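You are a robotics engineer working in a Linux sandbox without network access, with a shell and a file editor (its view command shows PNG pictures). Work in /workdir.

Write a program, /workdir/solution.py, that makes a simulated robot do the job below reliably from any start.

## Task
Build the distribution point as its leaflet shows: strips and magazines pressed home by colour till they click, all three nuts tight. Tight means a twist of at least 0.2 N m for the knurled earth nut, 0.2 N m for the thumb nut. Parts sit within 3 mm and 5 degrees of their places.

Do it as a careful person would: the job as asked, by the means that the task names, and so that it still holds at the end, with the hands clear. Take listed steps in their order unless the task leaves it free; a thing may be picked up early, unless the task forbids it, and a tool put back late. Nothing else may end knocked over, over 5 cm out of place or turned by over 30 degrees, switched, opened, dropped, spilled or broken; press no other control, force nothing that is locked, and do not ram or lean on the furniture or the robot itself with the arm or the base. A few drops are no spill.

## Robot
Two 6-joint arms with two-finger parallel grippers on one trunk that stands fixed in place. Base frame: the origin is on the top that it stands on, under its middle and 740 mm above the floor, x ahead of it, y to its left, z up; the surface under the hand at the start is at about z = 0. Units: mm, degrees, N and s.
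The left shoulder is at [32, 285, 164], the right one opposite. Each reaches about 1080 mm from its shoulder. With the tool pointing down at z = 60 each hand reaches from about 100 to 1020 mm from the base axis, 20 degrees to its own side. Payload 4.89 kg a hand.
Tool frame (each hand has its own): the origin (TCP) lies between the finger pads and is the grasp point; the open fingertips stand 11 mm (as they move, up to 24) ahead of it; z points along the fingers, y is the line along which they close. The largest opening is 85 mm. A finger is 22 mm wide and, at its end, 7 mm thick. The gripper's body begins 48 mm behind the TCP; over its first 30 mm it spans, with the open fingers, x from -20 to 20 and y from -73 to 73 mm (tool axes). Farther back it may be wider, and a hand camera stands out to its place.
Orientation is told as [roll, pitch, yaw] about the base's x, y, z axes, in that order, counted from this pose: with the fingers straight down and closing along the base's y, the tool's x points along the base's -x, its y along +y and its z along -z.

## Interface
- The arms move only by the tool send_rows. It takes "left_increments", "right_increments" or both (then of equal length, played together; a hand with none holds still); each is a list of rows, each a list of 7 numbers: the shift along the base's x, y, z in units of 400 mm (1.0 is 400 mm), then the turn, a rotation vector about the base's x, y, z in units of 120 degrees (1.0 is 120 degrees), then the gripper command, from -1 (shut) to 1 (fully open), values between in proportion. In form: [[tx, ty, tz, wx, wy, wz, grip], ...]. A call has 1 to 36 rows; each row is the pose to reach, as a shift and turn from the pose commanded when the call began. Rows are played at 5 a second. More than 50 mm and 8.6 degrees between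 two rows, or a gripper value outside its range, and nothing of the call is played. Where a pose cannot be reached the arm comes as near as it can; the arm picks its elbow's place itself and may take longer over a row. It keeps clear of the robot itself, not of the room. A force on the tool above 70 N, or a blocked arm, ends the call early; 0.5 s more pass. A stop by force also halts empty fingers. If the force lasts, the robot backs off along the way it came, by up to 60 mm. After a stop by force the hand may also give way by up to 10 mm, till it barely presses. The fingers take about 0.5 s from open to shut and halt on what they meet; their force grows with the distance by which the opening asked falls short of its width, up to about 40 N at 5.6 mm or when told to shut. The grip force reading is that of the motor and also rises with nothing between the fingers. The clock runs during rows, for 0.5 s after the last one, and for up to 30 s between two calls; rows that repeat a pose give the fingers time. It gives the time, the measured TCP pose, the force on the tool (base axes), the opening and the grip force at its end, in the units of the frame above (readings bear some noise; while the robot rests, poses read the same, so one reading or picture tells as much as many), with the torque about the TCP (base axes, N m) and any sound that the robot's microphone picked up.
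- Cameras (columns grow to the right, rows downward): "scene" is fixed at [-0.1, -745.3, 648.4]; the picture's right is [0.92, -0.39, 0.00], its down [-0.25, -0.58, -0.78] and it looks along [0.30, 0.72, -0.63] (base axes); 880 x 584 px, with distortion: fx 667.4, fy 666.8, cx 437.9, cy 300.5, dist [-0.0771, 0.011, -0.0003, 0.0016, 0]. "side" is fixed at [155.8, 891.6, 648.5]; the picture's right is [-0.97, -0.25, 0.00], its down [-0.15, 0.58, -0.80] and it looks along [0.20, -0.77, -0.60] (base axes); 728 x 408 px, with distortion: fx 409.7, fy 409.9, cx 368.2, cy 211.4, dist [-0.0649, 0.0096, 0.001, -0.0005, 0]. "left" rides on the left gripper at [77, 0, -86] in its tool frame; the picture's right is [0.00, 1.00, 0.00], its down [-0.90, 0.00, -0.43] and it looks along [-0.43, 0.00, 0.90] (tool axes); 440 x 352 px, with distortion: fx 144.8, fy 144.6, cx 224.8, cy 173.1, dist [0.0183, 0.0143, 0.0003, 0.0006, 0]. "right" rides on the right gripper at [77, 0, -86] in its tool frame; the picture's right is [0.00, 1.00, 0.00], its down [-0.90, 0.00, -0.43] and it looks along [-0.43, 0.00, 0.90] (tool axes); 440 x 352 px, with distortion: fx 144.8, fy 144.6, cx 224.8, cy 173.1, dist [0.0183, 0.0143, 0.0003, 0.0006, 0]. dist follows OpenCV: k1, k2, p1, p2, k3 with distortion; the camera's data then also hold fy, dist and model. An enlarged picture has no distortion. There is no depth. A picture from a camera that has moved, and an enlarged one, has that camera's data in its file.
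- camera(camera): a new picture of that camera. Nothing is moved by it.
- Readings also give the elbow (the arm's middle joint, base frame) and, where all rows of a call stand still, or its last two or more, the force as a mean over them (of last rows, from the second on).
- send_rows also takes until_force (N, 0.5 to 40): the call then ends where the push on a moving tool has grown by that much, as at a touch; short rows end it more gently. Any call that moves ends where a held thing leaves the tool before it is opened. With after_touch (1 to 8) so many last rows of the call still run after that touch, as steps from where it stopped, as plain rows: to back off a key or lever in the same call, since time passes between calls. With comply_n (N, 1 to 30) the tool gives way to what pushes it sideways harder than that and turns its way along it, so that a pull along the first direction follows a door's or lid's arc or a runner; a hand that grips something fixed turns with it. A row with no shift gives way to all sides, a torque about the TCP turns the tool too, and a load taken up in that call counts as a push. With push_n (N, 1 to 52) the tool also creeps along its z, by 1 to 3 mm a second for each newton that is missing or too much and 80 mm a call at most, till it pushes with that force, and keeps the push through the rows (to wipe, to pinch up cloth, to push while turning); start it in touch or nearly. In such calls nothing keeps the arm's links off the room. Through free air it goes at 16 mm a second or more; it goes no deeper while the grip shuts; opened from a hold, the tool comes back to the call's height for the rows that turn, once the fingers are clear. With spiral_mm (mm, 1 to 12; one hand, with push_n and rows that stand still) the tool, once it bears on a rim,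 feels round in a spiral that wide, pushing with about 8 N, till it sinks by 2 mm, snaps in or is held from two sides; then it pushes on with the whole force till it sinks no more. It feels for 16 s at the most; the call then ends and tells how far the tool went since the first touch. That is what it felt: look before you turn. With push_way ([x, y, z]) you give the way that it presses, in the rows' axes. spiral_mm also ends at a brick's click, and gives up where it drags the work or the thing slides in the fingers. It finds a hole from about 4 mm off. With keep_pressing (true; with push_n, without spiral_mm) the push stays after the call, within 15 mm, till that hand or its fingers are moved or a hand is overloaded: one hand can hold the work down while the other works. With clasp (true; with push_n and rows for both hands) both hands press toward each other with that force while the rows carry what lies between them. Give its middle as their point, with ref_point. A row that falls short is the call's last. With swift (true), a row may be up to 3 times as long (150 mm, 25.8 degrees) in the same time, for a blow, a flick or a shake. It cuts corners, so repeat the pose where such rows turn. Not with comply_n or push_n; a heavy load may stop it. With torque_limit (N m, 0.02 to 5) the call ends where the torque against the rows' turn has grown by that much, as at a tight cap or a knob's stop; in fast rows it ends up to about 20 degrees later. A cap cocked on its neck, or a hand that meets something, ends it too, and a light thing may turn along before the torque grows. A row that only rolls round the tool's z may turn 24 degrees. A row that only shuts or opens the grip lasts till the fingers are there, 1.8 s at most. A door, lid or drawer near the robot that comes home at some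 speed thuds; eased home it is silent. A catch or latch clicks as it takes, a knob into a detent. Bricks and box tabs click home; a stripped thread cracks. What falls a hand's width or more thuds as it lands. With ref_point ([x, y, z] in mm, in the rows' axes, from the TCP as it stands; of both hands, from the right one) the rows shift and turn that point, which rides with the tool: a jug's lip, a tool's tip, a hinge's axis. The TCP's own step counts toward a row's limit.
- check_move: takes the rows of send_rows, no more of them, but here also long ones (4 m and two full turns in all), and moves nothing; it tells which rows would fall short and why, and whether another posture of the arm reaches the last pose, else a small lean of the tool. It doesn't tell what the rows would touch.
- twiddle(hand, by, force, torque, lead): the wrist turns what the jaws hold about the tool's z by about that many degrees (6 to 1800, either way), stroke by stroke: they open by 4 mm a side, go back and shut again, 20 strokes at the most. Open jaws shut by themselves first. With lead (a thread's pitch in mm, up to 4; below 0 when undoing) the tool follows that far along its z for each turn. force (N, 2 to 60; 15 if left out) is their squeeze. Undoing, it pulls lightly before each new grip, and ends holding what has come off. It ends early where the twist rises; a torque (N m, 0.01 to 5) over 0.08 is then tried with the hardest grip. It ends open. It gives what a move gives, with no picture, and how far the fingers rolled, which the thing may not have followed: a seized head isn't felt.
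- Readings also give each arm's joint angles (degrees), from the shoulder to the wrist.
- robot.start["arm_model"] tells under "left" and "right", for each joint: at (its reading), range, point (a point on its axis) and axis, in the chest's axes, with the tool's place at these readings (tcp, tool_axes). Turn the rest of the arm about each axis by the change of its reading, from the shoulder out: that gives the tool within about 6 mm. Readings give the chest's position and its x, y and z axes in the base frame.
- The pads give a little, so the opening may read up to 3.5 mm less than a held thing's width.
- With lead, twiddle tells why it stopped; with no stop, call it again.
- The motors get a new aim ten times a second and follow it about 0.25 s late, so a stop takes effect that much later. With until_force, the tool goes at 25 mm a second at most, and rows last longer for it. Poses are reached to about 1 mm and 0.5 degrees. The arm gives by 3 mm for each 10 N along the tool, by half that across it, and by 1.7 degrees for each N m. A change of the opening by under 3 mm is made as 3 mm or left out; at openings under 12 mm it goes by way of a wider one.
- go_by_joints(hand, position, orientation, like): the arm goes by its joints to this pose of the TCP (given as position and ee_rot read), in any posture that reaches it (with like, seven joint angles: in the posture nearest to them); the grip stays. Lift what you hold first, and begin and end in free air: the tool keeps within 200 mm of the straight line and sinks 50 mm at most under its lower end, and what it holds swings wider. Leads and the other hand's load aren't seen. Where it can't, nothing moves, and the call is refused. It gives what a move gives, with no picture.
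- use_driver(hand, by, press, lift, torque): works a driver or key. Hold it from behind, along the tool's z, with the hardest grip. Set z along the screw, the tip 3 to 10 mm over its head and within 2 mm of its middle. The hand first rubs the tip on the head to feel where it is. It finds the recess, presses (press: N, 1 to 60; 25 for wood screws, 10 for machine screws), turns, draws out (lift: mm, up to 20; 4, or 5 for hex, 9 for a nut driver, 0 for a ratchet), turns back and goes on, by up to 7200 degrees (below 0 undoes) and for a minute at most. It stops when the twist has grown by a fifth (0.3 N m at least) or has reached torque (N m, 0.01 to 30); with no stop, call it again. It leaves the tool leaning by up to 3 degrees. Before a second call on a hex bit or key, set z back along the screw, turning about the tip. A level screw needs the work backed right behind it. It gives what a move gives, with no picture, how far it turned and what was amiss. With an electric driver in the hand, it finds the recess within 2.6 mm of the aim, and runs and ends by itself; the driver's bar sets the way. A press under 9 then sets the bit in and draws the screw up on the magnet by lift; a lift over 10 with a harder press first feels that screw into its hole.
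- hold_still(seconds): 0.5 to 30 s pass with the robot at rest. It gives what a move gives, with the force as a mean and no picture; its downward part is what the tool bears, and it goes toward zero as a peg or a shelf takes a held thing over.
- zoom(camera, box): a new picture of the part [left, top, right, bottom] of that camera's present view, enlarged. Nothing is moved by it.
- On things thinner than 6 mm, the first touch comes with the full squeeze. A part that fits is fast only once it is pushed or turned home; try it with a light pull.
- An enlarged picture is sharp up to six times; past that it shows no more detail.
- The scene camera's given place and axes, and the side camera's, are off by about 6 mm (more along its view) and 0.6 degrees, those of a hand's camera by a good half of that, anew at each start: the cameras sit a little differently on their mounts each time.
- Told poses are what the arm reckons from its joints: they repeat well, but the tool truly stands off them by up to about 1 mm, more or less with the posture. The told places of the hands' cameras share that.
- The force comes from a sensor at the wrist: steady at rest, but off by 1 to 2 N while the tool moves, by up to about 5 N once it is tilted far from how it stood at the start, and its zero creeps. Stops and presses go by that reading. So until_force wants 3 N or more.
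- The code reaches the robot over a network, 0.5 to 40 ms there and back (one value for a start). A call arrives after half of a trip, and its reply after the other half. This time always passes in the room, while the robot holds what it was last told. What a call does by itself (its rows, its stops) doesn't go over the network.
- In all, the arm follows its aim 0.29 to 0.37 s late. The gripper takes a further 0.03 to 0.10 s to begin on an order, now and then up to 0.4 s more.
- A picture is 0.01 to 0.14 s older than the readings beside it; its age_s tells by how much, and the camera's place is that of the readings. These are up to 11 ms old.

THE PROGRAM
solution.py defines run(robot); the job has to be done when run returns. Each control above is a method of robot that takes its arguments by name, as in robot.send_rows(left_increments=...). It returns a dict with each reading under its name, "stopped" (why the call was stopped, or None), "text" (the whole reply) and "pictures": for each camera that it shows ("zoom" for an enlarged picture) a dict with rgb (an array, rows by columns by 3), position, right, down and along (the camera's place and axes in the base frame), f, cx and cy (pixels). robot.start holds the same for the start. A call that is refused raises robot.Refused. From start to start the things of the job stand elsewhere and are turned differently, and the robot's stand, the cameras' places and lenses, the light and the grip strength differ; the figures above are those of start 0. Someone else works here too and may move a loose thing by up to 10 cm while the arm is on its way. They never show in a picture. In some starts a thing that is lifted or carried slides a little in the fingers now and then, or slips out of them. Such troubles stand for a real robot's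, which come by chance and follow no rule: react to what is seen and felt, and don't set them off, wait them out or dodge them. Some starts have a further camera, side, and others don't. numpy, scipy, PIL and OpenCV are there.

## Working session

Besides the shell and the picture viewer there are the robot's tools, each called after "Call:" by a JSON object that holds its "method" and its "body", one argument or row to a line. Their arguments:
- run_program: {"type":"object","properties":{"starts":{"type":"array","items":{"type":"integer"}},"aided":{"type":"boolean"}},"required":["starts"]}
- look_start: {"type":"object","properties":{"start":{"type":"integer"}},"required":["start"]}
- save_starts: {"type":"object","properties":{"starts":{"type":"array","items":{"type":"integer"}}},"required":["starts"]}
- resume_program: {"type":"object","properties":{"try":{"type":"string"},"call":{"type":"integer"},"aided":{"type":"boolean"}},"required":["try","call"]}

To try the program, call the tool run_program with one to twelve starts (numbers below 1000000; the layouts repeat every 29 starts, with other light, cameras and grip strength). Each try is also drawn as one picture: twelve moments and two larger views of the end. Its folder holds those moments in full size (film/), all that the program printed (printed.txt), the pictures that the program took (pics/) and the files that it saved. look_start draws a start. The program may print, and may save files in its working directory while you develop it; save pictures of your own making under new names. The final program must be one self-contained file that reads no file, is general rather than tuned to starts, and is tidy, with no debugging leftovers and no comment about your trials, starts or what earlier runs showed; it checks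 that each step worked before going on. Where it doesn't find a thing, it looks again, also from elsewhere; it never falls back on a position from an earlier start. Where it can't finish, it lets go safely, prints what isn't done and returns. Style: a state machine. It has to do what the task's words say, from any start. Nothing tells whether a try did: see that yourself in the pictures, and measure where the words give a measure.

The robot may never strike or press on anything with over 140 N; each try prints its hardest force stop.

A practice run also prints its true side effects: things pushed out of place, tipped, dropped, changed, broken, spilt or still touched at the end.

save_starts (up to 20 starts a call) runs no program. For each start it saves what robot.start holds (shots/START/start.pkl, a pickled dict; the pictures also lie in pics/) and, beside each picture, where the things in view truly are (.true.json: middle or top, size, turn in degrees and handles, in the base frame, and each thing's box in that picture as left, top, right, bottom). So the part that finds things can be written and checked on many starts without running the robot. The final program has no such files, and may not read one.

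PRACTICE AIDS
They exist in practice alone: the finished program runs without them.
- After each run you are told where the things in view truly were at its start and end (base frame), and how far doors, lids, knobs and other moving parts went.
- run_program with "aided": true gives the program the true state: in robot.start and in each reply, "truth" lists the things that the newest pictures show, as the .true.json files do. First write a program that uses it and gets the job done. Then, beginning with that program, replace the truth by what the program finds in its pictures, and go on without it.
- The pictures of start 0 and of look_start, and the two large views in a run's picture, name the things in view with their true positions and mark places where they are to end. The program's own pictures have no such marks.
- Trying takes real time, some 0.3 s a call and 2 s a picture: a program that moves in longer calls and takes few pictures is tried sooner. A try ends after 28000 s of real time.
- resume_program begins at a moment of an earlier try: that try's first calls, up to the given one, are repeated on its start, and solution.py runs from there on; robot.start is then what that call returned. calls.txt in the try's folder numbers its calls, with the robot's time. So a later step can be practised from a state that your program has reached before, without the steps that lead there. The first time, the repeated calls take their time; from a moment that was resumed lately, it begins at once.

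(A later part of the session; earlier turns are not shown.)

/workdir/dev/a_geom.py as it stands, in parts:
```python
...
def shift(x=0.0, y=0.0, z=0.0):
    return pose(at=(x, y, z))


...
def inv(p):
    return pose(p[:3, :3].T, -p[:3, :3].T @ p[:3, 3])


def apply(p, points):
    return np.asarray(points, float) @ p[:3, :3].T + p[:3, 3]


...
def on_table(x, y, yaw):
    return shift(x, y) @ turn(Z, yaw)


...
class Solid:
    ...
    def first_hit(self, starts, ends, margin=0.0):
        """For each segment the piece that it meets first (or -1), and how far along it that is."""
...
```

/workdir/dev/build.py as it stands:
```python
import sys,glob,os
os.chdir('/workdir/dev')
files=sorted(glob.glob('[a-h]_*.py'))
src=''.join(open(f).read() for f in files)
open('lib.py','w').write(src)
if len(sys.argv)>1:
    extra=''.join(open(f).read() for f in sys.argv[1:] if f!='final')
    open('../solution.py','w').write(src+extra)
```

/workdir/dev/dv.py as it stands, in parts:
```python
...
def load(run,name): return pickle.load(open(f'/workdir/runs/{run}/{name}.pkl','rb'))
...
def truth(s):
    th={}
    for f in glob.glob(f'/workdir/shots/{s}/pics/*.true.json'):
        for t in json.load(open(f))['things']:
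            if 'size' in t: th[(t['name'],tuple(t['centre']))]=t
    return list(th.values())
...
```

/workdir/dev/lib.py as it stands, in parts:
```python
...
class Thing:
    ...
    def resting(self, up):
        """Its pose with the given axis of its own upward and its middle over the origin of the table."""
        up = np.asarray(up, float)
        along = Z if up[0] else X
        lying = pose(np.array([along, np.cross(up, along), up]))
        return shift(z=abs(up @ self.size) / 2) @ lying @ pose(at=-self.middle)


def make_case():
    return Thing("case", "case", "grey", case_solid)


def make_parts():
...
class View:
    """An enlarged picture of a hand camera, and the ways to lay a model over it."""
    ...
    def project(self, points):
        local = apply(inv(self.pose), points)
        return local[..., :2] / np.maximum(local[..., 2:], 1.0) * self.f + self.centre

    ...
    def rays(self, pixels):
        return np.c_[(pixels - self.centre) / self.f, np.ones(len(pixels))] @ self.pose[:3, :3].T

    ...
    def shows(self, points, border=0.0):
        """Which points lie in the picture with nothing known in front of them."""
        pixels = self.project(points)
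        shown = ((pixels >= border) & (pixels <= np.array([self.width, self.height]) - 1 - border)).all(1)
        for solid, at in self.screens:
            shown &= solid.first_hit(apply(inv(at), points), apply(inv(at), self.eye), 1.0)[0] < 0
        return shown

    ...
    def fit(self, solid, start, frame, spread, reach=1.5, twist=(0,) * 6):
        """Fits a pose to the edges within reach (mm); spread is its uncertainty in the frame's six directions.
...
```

View /workdir/start0/pics/000_scene.png

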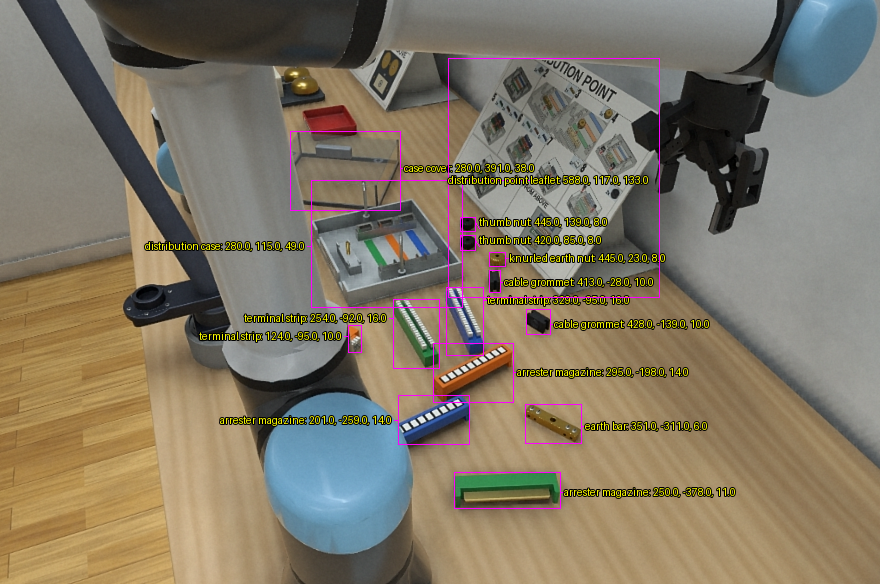

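```bash
cd /workdir && cat layouts.txt | grep -v '^??' | tail -n 44 | cut -c1-420; cat dev/mont.py; python3 dev/mont.py 3 runs/015_start1/s{-400,-150,100,350}.png runs/015_start8/s{-400,-150,100,350}.png runs/015_start15/s-150.png
```

```text
==  10 ['scene', 'side', 'left', 'right'] [502, 250, 350] [632, -234, 307] 144.8 (352, 440, 3) [ 71. 867. 664.] 562.4 (584, 880, 3)
    magazine (244,-353 y-47 T90)(262,-187 y4)(279,-232 y0); grommet (379,-51 y155)(432,-176 y151); cover (323,402 y-127); case (216,117 y160); leaflet (576,115 y-90); bar (412,-128 y-165); nut (409,68 y14); strip (144,-118 y-112)(275,-89 y-93)(329,-91 y-83); nut (407,-5 y-170)(444,201 y68)
==  11 ['scene', 'side', 'left', 'right'] [560, -32, 339] [320, -794, 380] 144.8 (352, 440, 3) [376. 616. 695.] 691.5 (584, 880, 3)
    magazine (194,-574 y-12)(236,-352 y94 T90)(289,-481 y152 T90); grommet (148,-293 y-156)(485,-470 y-55); cover (350,139 y-148); case (319,-135 y-88); leaflet (629,-203 y-90); bar (403,-493 y-2); nut (492,-302 y-140); strip (171,-196 y99 T90)(308,-342 y-89)(397,-345 y-35 T90); nut (448,-170 y84)(477,-60 y-53)
==  12 ['scene', 'side', 'left', 'right'] [617, 82, 299] [515, -482, 339] 144.8 (352, 440, 3) [367. 815. 750.] 680.8 (584, 880, 3)
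    magazine (306,-455 y-179 T90)(329,-329 y-42)(334,-247 y-2 T90); grommet (401,-159 y-7)(464,-140 y-168); cover (363,333 y65); case (303,59 y-92); leaflet (637,76 y-90); bar (191,-300 y-145); nut (489,-72 y65); strip (212,-159 y141 T90)(306,-136 y-88)(346,-148 y-89); nut (445,-5 y-119)(477,147 y136)
==  13 ['scene', 'side', 'left', 'right'] [525, 198, 322] [496, -261, 344] 144.8 (352, 440, 3) [ -222. -1055.  1387.] 745.3 (584, 880, 3)
    magazine (204,-353 y131 T90)(224,-199 y174 T90)(229,-259 y8); grommet (116,39 y-27)(352,-187 y-39); cover (349,435 y174); case (291,163 y-81); leaflet (585,108 y-91); bar (507,-197 y96); nut (416,-94 y-72); strip (59,-131 y51 T90)(220,-98 y125 T90)(359,-52 y-78); nut (422,-40 y159)(433,221 y-128)
==  14 ['scene', 'side', 'left', 'right'] [559, -55, 322] [208, -917, 301] 144.8 (352, 440, 3) [ 590. -893. 1072.] 643.0 (584, 880, 3)
    magazine (262,-433 y1)(311,-518 y-23)(407,-638 y174 T90); grommet (280,-597 y-84)(326,-363 y29); cover (188,177 y-90); case (296,-79 y-5); leaflet (628,-133 y-91); bar (532,-543 y20); nut (453,-195 y-65); strip (90,-175 y-98 T90)(259,-267 y-97)(386,-341 y-87); nut (389,-236 y89)(458,-72 y12)
==  15 ['scene', 'side', 'left', 'right'] [388, 26, 379] [441, -477, 366] 144.8 (352, 440, 3) [  58. -890.  670.] 638.9 (584, 880, 3)
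    magazine (359,-492 y-63 T90)(386,-341 y2)(413,-389 y-8); grommet (176,-356 y132)(506,-138 y-81); cover (257,271 y-162); case (310,-4 y-105); leaflet (626,-35 y-90); bar (458,-198 y23); nut (468,-142 y97); strip (93,-82 y7 T90)(308,-227 y-93)(364,-249 y-86 T90); nut (470,-72 y15)(481,44 y-87)
==  16 ['scene', 'side', 'left', 'right'] [386, -40, 340] [208, -914, 366] 144.8 (352, 440, 3) [578.  85. 926.] 576.8 (584, 880, 3)
    magazine (215,-820 y-18)(265,-932 y-113 T90)(273,-746 y-13); grommet (372,-777 y-179)(489,-568 y-153); cover (230,-152 y-122); case (306,-429 y-88); bar (559,-758 y-42); nut (472,-517 y58); tray (385,85 y-93); strip (183,-596 y-89)(298,-632 y94 T90)(401,-641 y-133 T90); nut (482,-371 y47)(486,-297 y-128)
==  17 ['scene', 'side', 'left', 'right'] [467, 86, 345] [627, -319, 329] 144.8 (352, 440, 3) [435. 743. 782.] 622.4 (584, 880, 3)
    magazine (96,-162 y93 T90)(246,-405 y-135 T90)(343,-308 y-7); grommet (439,-301 y-11)(453,76 y115); cover (372,360 y-165); case (276,50 y1); leaflet (626,65 y-90); bar (474,-162 y-11); nut (436,-58 y-116); strip (173,-156 y-88 T90)(236,-157 y-99)(361,-191 y86 T90); nut (440,23 y-50)(457,206 y-33)
==  18 ['scene', 'side', 'left', 'right'] [386, -39, 333] [169, -809, 350] 144.8 (352, 440, 3) [-166.  202.  985.] 745.3 (584, 880, 3)
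    magazine (155,-568 y1 T90)(303,-486 y-8)(306,-436 y4); grommet (156,-277 y-165)(487,-24 y-45); cover (289,145 y-1); case (344,-136 y-89); leaflet (629,-153 y-93); bar (100,-222 y81); nut (461,-279 y-75); strip (210,-370 y-89)(265,-324 y-86)(435,-356 y178 T90); nut (479,-196 y-99)(485,-90 y-142)
==  19 ['scene', 'side', 'left', 'right'] [386, -42, 361] [208, -919, 343] 144.8 (352, 440, 3) [  328. -1115.   892.] 699.0 (584, 880, 3)
    magazine (176,-621 y-178 T90)(332,-558 y27)(347,-672 y16 T90); grommet (474,-496 y-133)(476,-408 y-160); cover (295,69 y-71); case (287,-236 y-82); bar (582,-487 y-16); nut (467,-334 y65); strip (211,-469 y65 T90)(293,-438 y-94)(419,-468 y-88); nut (430,-256 y104)(443,-198 y104)
==  20 ['scene', 'side', 'left', 'right'] [384, -58, 294] [388, -500, 292] 144.8 (352, 440, 3) [  -83. -1046.   805.] 745.3 (584, 880, 3)
    magazine (179,-641 y-5)(314,-698 y1)(429,-742 y-94 T90); grommet (324,-760 y78)(494,-353 y-13); cover (245,-1 y-177); case (278,-313 y-74); leaflet (631,-351 y-90); bar (505,-771 y93); nut (498,-393 y-5); tray (385,185 y-93); strip (181,-540 y-159 T90)(315,-555 y-76)(410,-532 y-80); nut (434,-379 y74)(479,-197 y173)
==  21 ['scene', 'side', 'left', 'right'] [550, 111, 296] [538, -455, 342] 144.8 (352, 440, 3) [ 293.  802. 1303.] 693.7 (584, 880, 3)
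    magazine (318,-414 y-86 T90)(351,-238 y8)(375,-316 y-11); grommet (138,-197 y-55)(256,-105 y-156); cover (353,356 y-52); case (330,65 y-90); leaflet (627,75 y-93); bar (211,-350 y-35); nut (462,-33 y-84); strip (163,-96 y139 T90)(321,-119 y-82)(414,-121 y-48 T90); nut (469,48 y-126)(487,153 y116)
==  22 ['scene', 'side', 'left', 'right'] [474, -24, 295] [455, -605, 350] 144.8 (352, 440, 3) [539. 616. 787.] 745.3 (584, 880, 3)
    magazine (271,-474 y-16 T90)(294,-340 y0)(331,-384 y-6); grommet (196,-38 y75)(483,-362 y139); cover (226,228 y74); case (324,-50 y-88); leaflet (621,-103 y-87); bar (220,-304 y178); nut (466,-94 y47); strip (135,-145 y-74 T90)(300,-241 y-94)(448,-245 y-70); nut (423,109 y174)(477,-30 y129)
==  23 ['scene', 'side', 'left', 'right'] [534, 172, 382] [603, -408, 279] 144.8 (352, 440, 3) [  76.  267. 1118.] 590.0 (584, 880, 3)
    magazine (224,-262 y5)(235,-367 y-36 T90)(425,-334 y-25 T90); grommet (276,-54 y-4)(473,203 y53); cover (298,361 y88); case (317,98 y-77); leaflet (626,95 y-92); bar (458,-253 y23); nut (486,-67 y30); strip (140,-48 y-108)(264,-150 y-62)(408,-107 y-68); nut (471,-1 y164)(492,153 y86)
==  24 ['scene', 'side', 'left', 'right'] [612, 194, 302] [596, -381, 362] 144.8 (352, 440, 3) [   38. -1193.  1382.] 745.3 (584, 880, 3)
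    magazine (225,-408 y-64 T90)(249,-296 y-8)(391,-258 y-2); grommet (425,-432 y-151)(491,-249 y-11); cover (329,368 y-118); case (300,94 y-99); leaflet (626,65 y-90); bar (431,-113 y-138); nut (434,-193 y38); strip (213,-119 y128 T90)(306,-132 y-106)(366,-148 y-86); nut (465,7 y23)(496,78 y72)
==  25 ['scene', 'side', 'left', 'right'] [560, 34, 342] [476, -540, 329] 144.8 (352, 440, 3) [584. 662. 698.] 745.3 (584, 880, 3)
    magazine (305,-340 y1)(306,-392 y-10)(429,-461 y15); grommet (257,-491 y-165)(444,103 y-23); cover (160,203 y-8); case (330,-35 y-90); leaflet (629,-1 y-90); bar (547,-296 y20); nut (478,-132 y167); strip (151,-114 y121 T90)(305,-224 y-95)(401,-256 y-2 T90); nut (474,-47 y-142)(485,21 y-7)
==  26 ['scene', 'side', 'left', 'right'] [540, 151, 368] [620, -434, 320] 144.8 (352, 440, 3) [292. 855. 819.] 652.3 (584, 880, 3)
    magazine (247,-378 y-16 T90)(293,-292 y-7)(305,-240 y1); grommet (442,-289 y102)(456,-140 y-48); cover (349,362 y-35); case (199,89 y-6); leaflet (618,56 y-89); bar (593,-214 y-169); nut (396,56 y99); strip (183,-134 y152 T90)(335,-143 y-85)(402,-82 y-85); nut (476,101 y85)(484,155 y101)
==  27 ['scene', 'side', 'left', 'right'] [528, 192, 357] [512, -229, 360] 144.8 (352, 440, 3) [ 198. 1168.  892.] 745.3 (584, 880, 3)
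    magazine (228,-197 y6)(231,-249 y4)(309,-433 y26 T90); grommet (318,-310 y111)(418,10 y-67); cover (325,391 y4); case (206,112 y-94); leaflet (577,127 y-93); bar (40,-167 y3); nut (369,-92 y32); strip (118,-114 y88 T90)(224,-95 y-107)(300,-81 y-89); nut (364,134 y88)(367,255 y122)
==  28 ['scene', 'side', 'left', 'right'] [383, -64, 309] [465, -491, 375] 144.8 (352, 440, 3) [  32. -912.  660.] 618.3 (584, 880, 3)
    magazine (244,-316 y67 T90)(277,-516 y76 T90)(349,-405 y-2); grommet (473,-228 y173)(530,-301 y-136); cover (244,214 y149); case (301,-45 y179); leaflet (616,43 y-88); bar (455,-391 y139); nut (481,-174 y-79); strip (123,-252 y70 T90)(333,-261 y-115)(413,-224 y-105); nut (468,-70 y113)(472,29 y97)
==  29 ['scene', 'side', 'left', 'right'] [544, 136, 368] [513, -282, 272] 144.8 (352, 440, 3) [566. 767. 745.] 681.6 (584, 880, 3)
    magazine (201,-259 y9)(250,-378 y160 T90)(295,-198 y12); grommet (413,-28 y-111)(428,-139 y-69); cover (280,391 y147); case (280,115 y-90); leaflet (588,117 y-90); bar (351,-311 y-60); nut (445,23 y-93); strip (124,-95 y31 T90)(254,-92 y-90)(329,-95 y-98); nut (420,85 y-108)(445,139 y150)
==  30 ['scene', 'side', 'left', 'right'] [465, 96, 358] [653, -282, 272] 144.8 (352, 440, 3) [ 539. 1128.  902.] 745.3 (584, 880, 3)
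    magazine (227,-261 y10)(377,-294 y-5)(387,-437 y-150 T90); grommet (133,36 y124)(496,-134 y-36); cover (283,363 y-141); case (312,66 y-96); leaflet (631,94 y-90); bar (419,-240 y23); nut (474,-55 y70); strip (155,-186 y169 T90)(261,-141 y-98)(419,-138 y-78); nut (470,42 y-123)(472,213 y-125)
==  31 ['scene', 'side', 'left', 'right'] [474, 37, 294] [467, -394, 357] 144.8 (352, 440, 3) [151. 829. 735.] 592.7 (584, 880, 3)
    magazine (198,-212 y-3)(300,-388 y-12 T90)(328,-290 y2); grommet (487,-21 y75)(568,-286 y8); cover (306,380 y23); case (304,94 y-103); leaflet (626,65 y-90); bar (431,-392 y-28); nut (339,-73 y-101); strip (229,-119 y93 T90)(315,-185 y-101)(401,-182 y-101); nut (489,167 y-28)(490,48 y-179)
import sys,cv2,numpy as np
out=sys.argv[1]; cols=int(sys.argv[2]); ims=[cv2.imread(f) for f in sys.argv[3:]]
h=max(i.shape[0] for i in ims); w=max(i.shape[1] for i in ims)
rows=(len(ims)+cols-1)//cols; M=np.zeros((rows*h,cols*w,3),np.uint8)
for k,(i,f) in enumerate(zip(ims,sys.argv[3:])):
    cv2.putText(i,f.split('/')[-1][:-4],(4,14),0,0.45,(0,255,255),1)
    M[k//cols*h:k//cols*h+i.shape[0],k%cols*w:k%cols*w+i.shape[1]]=i
cv2.imwrite(out,M)Traceback (most recent call last):
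  File "/workdir/dev/mont.py", line 2, in <module>
    out=sys.argv[1]; cols=int(sys.argv[2]); ims=[cv2.imread(f) for f in sys.argv[3:]]
                          ~~~^^^^^^^^^^^^^
ValueError: invalid literal for int() with base 10: 'runs/015_start1/s-400.png'
```

```bash
cd /workdir && python3 dev/mont.py pics/m.png 3 runs/015_start1/s{-400,-150,100,350}.png runs/015_start8/s{-400,-150,100,350}.png runs/015_start15/s-150.png
```

```text
(no output)
```

View /workdir/pics/m.png

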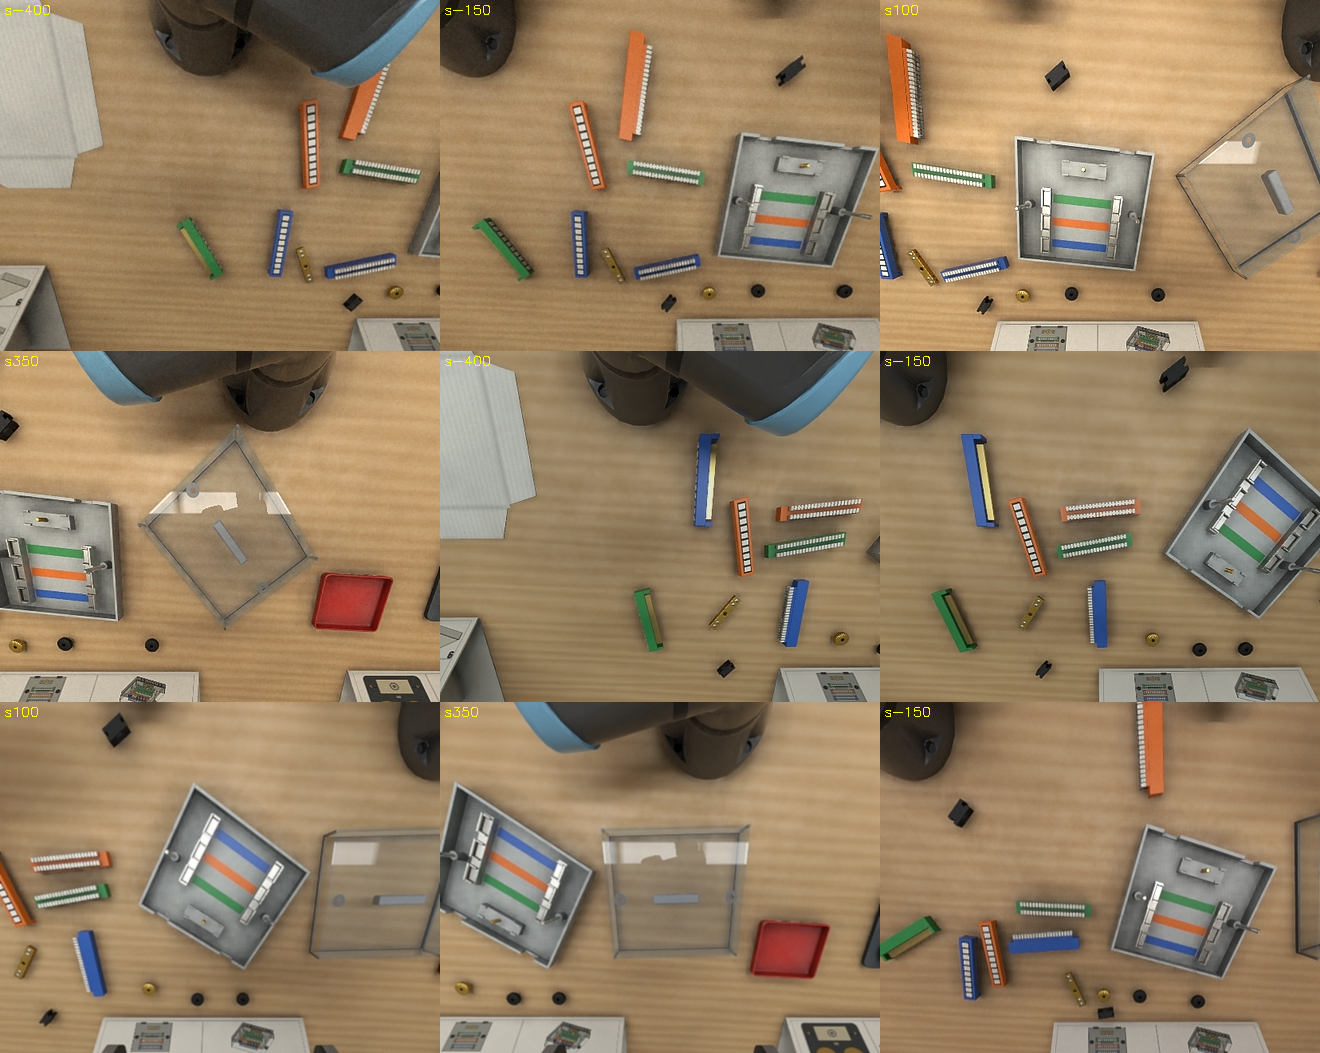

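```bash
cd /workdir/dev && cat > p2.py <<'EOF'
from dv import *
starts=[1,2,3,4,7,8,11,13,15,18,22,26]
M=pickle.load(open('mounts.pkl','rb'))
ST=[(-900,'right'),(-650,'right'),(-400,'right'),(-150,'right'),(100,'left'),(350,'left')]
parts=make_parts(); case=make_case()
NAMES={'distribution case':'case','cable grommet':'grommet','earth bar':'bar','case cover':'cover','terminal strip':'strip','arrester magazine':'magazine','knurled earth nut':'earth nut','thumb nut':'thumb'}
def feats(rgb):
    l=np.log(rgb.astype(np.float32)+10)
    return np.dstack([l[...,0]-l[...,1],l[...,2]-l[...,1],l.mean(2)])
def true_things(s):
    out=[]
    for t in truth(s):
        k=NAMES.get(t['name'])
        if not k: continue
        th={'case':case,'earth nut':parts[1],'thumb':parts[-1]}.get(k) or next(p for p in parts if p.kind==k)
        out.append((th,t))
    return out
if __name__=='__main__':
    data={}; woods=[]; off=[]; TP={}
    for s in starts:
        views=[View(load(f'015_start{s}','s%d'%y),M[s,side]) for y,side in ST]
        F=[feats(v.rgb) for v in views]
        W=[np.median(f.reshape(-1,3),0) for f in F]
        print(s,np.array(W)[:,:2].T.round(2).tolist(),np.exp(np.array(W)[:,2]).round())
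        for f,w in zip(F[2:4],W[2:4]): data.setdefault('all',[]).append((f-w).reshape(-1,3)[::23])
        for th,t in true_things(s):
            if th.kind=='cover': pass
            cands=[]
            for up in ([Z] if t['tilt']<45 else [Y,-Y]):
                P=on_table(*t['centre'][:2],t['yaw'])@th.resting(up)
                for v,f,w in zip(views,F,W):
                    if v.shows(apply(P,th.solid.corners),3).all() and abs(v.eye[1]-P[1,3])<200:
                        Q,q=v.fit(th.sketch,P,shift(*P[:3,3]),(3,3,.3,.1,.1,2),3)
                        cands.append((q,Q,v,f,w,P))
            if not cands: continue
            q,Q,v,f,w,P=max(cands,key=lambda c:c[0])
            off.append((Q[:3,3]-P[:3,3]))
            px=v.project(apply(Q,th.solid.corners)); lo=np.maximum(px.min(0).astype(int),0); hi=np.minimum(px.max(0).astype(int)+1,[439,351])
            uu=np.stack(np.meshgrid(np.arange(lo[0],hi[0]+1),np.arange(lo[1],hi[1]+1)),-1); sh=uu.shape[:2]; uu=uu.reshape(-1,2)
            hit,_=th.sketch.first_hit(apply(inv(Q),v.eye),apply(inv(Q),v.eye+2000*v.rays(uu)))
            lab=np.array(th.sketch.colours+[''])[hit].reshape(sh); ff=(f-w)[lo[1]:hi[1]+1,lo[0]:hi[0]+1]
            for c in set(lab.ravel())-{''}:
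                m=(lab==c); e=cv2.erode(m.astype(np.uint8),np.ones((2,2)))>0
                if e.sum()<4: continue
                x=ff[e]; name=c
                if th.kind in('strip','magazine') and c=='green':
                    a=np.median(x,0); name='blue' if a[1]>0.5 else 'orange' if a[0]>0.1 else 'green'
                    TP[s,tuple(t['centre'])]=(name,Q)
                elif th.kind not in('strip','magazine'): TP[s,tuple(t['centre'])]=(th.colour,Q)
                data.setdefault(th.kind+' '+name,[]).append(x)
    for k in sorted(data):
        x=np.vstack(data[k]); print(f'{k:18s}',len(x),'p10',np.percentile(x,10,0),'p50',np.median(x,0),'p90',np.percentile(x,90,0))
    off=np.array(off); print('offset',np.median(off,0),np.percentile(abs(off),90,0))
    pickle.dump((data,TP),open('colours.pkl','wb'))
    img=np.full((700,1400,3),255,np.uint8)
    col={'green':(0,160,0),'orange':(0,120,255),'blue':(255,0,0),'black':(0,0,0),'brass':(0,200,200),'white':(255,0,255),'grey':(150,150,150),'steel':(200,200,120),'all':(120,160,200)}
    for k in data:
        if k.startswith('cover'): continue
        x=np.vstack(data[k]); x=x[np.random.permutation(len(x))[:(20000 if k=='all' else 1200)]]
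        for a in x:
            c=col[k.split()[-1]]
            cv2.circle(img,(int(400+a[0]*300),int(450-a[1]*300)),1,c,-1); cv2.circle(img,(int(1000+a[1]*250),int(200-a[2]*250)),1,c,-1)
    cv2.imwrite('../pics/m.png',img)
EOF
python3 build.py && time python3 p2.py
```

```text
1 [[0.03999999910593033, 0.17000000178813934, 0.18000000715255737, 0.1899999976158142, 0.1899999976158142, 0.1899999976158142], [-0.10000000149011612, -0.2800000011920929, -0.30000001192092896, -0.3100000023841858, -0.3100000023841858, -0.30000001192092896]] [147. 136. 130. 134. 157. 145.]
2 [[0.0, 0.14000000059604645, 0.15000000596046448, 0.15000000596046448, 0.17000000178813934, 0.17000000178813934], [-0.05999999865889549, -0.25, -0.25999999046325684, -0.25999999046325684, -0.25, -0.23999999463558197]] [160. 142. 141. 135. 119. 134.]
3 [[0.05000000074505806, 0.20000000298023224, 0.20000000298023224, 0.20000000298023224, 0.1599999964237213, 0.1599999964237213], [-0.07000000029802322, -0.25999999046325684, -0.25999999046325684, -0.25999999046325684, -0.23000000417232513, -0.23000000417232513]] [140. 136. 134. 130. 122. 110.]
4 [[0.009999999776482582, 0.1599999964237213, 0.17000000178813934, 0.17000000178813934, 0.15000000596046448, 0.15000000596046448], [-0.07000000029802322, -0.25, -0.25999999046325684, -0.27000001072883606, -0.25, -0.23999999463558197]] [135. 132. 132. 121. 108. 101.]
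7 [[-0.009999999776482582, 0.12999999523162842, 0.14000000059604645, 0.15000000596046448, 0.14000000059604645, 0.14000000059604645], [-0.019999999552965164, -0.20000000298023224, -0.20999999344348907, -0.20999999344348907, -0.2199999988079071, -0.20999999344348907]] [156. 138. 124. 120. 115. 102.]
8 [[0.009999999776482582, 0.14000000059604645, 0.14000000059604645, 0.15000000596046448, 0.1599999964237213, 0.1599999964237213], [-0.07000000029802322, -0.25999999046325684, -0.27000001072883606, -0.27000001072883606, -0.25999999046325684, -0.25]] [138. 129. 129. 129. 138. 138.]
11 [[0.15000000596046448, 0.1599999964237213, 0.15000000596046448, 0.15000000596046448, 0.12999999523162842, 0.12999999523162842], [-0.23999999463558197, -0.25999999046325684, -0.25, -0.25, -0.27000001072883606, -0.25999999046325684]] [140. 140. 144. 143. 126. 135.]
13 [[0.05000000074505806, 0.1599999964237213, 0.18000000715255737, 0.18000000715255737, 0.1899999976158142, 0.18000000715255737], [-0.10000000149011612, -0.25, -0.27000001072883606, -0.2800000011920929, -0.27000001072883606, -0.25999999046325684]] [155. 153. 153. 135. 148. 141.]
15 [[0.03999999910593033, 0.1899999976158142, 0.1899999976158142, 0.1899999976158142, 0.2199999988079071, 0.2199999988079071], [-0.05999999865889549, -0.25999999046325684, -0.25999999046325684, -0.25999999046325684, -0.28999999165534973, -0.2800000011920929]] [147. 135. 137. 129. 110. 107.]
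18 [[0.1899999976158142, 0.20000000298023224, 0.1899999976158142, 0.20000000298023224, 0.20000000298023224, 0.20000000298023224], [-0.3199999928474426, -0.3199999928474426, -0.3199999928474426, -0.3199999928474426, -0.3100000023841858, -0.3100000023841858]] [130. 120. 121. 108. 121. 112.]
22 [[0.05000000074505806, 0.1899999976158142, 0.1899999976158142, 0.1899999976158142, 0.20000000298023224, 0.20000000298023224], [-0.10000000149011612, -0.28999999165534973, -0.30000001192092896, -0.30000001192092896, -0.30000001192092896, -0.30000001192092896]] [124. 118. 115. 126. 119. 113.]
26 [[-0.029999999329447746, 0.09000000357627869, 0.10000000149011612, 0.10000000149011612, 0.07999999821186066, 0.07000000029802322], [-0.05000000074505806, -0.2199999988079071, -0.2199999988079071, -0.23000000417232513, -0.1899999976158142, -0.18000000715255737]] [158. 160. 144. 141. 144. 141.]
all                161160 p10 [-0.17 -0.05 -0.5 ] p50 [ 0.  0. -0.] p90 [0.03 0.23 0.16]
bar brass          4513 p10 [-0.16 -0.51 -0.72] p50 [ 0.01 -0.3  -0.16] p90 [0.08 0.01 0.55]
case brass         114 p10 [-0.16 -0.13 -0.43] p50 [-0.12  0.01  0.19] p90 [-0.05  0.16  0.63]
case grey          150359 p10 [-0.22  0.2  -0.45] p50 [-0.19  0.24 -0.04] p90 [-0.17  0.26  0.24]
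case steel         11848 p10 [-0.18  0.19 -0.4 ] p50 [-0.16  0.22  0.07] p90 [-0.14  0.25  0.53]
cover black        11742 p10 [-0.18  0.13 -0.44] p50 [-0.13  0.19 -0.18] p90 [-0.09  0.25  0.04]
cover grey         5726 p10 [-0.21  0.2  -0.27] p50 [-0.19  0.27  0.01] p90 [-0.12  0.29  0.18]
grommet black      4750 p10 [-0.18  0.03 -1.57] p50 [-0.14  0.24 -0.98] p90 [ 0.01  0.29 -0.75]
magazine blue      6789 p10 [-0.51  0.52 -0.67] p50 [-0.39  0.68 -0.31] p90 [-0.21  0.77 -0.1 ]
magazine brass     4179 p10 [-0.18 -0.2  -0.31] p50 [-0.07 -0.14  0.31] p90 [-0.04  0.16  0.56]
magazine green     8963 p10 [-0.89 -0.27 -0.54] p50 [-0.7  -0.17 -0.37] p90 [-0.47 -0.07 -0.14]
magazine orange    6732 p10 [ 0.24 -0.42 -0.6 ] p50 [ 0.32 -0.16 -0.13] p90 [ 0.44 -0.06  0.02]
magazine white     8656 p10 [-0.19  0.14 -0.41] p50 [-0.16  0.22  0.31] p90 [-0.06  0.28  0.5 ]
nut black          2958 p10 [-0.18 -0.02 -1.58] p50 [-0.11  0.21 -1.24] p90 [ 0.04  0.29 -1.  ]
nut brass          1573 p10 [-0.02 -0.58 -0.62] p50 [ 0.04 -0.42 -0.38] p90 [ 0.08 -0.24  0.11]
strip blue         6117 p10 [-0.66  0.42 -0.61] p50 [-0.57  0.8  -0.4 ] p90 [-0.19  0.84 -0.27]
strip green        7126 p10 [-0.7  -0.13 -0.6 ] p50 [-0.59 -0.06 -0.2 ] p90 [-0.27  0.1  -0.04]
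strip orange       14583 p10 [ 0.27 -0.31 -0.17] p50 [ 0.36 -0.18 -0.02] p90 [ 0.41 -0.06  0.08]
strip white        11668 p10 [-0.2   0.16 -0.2 ] p50 [-0.16  0.21  0.28] p90 [-0.11  0.26  0.53]
offset [ 0.87 -0.22 -0.03] [2.2  1.48 0.12]
real	0m7.060s
user	0m7.039s
sys	0m0.187s
```

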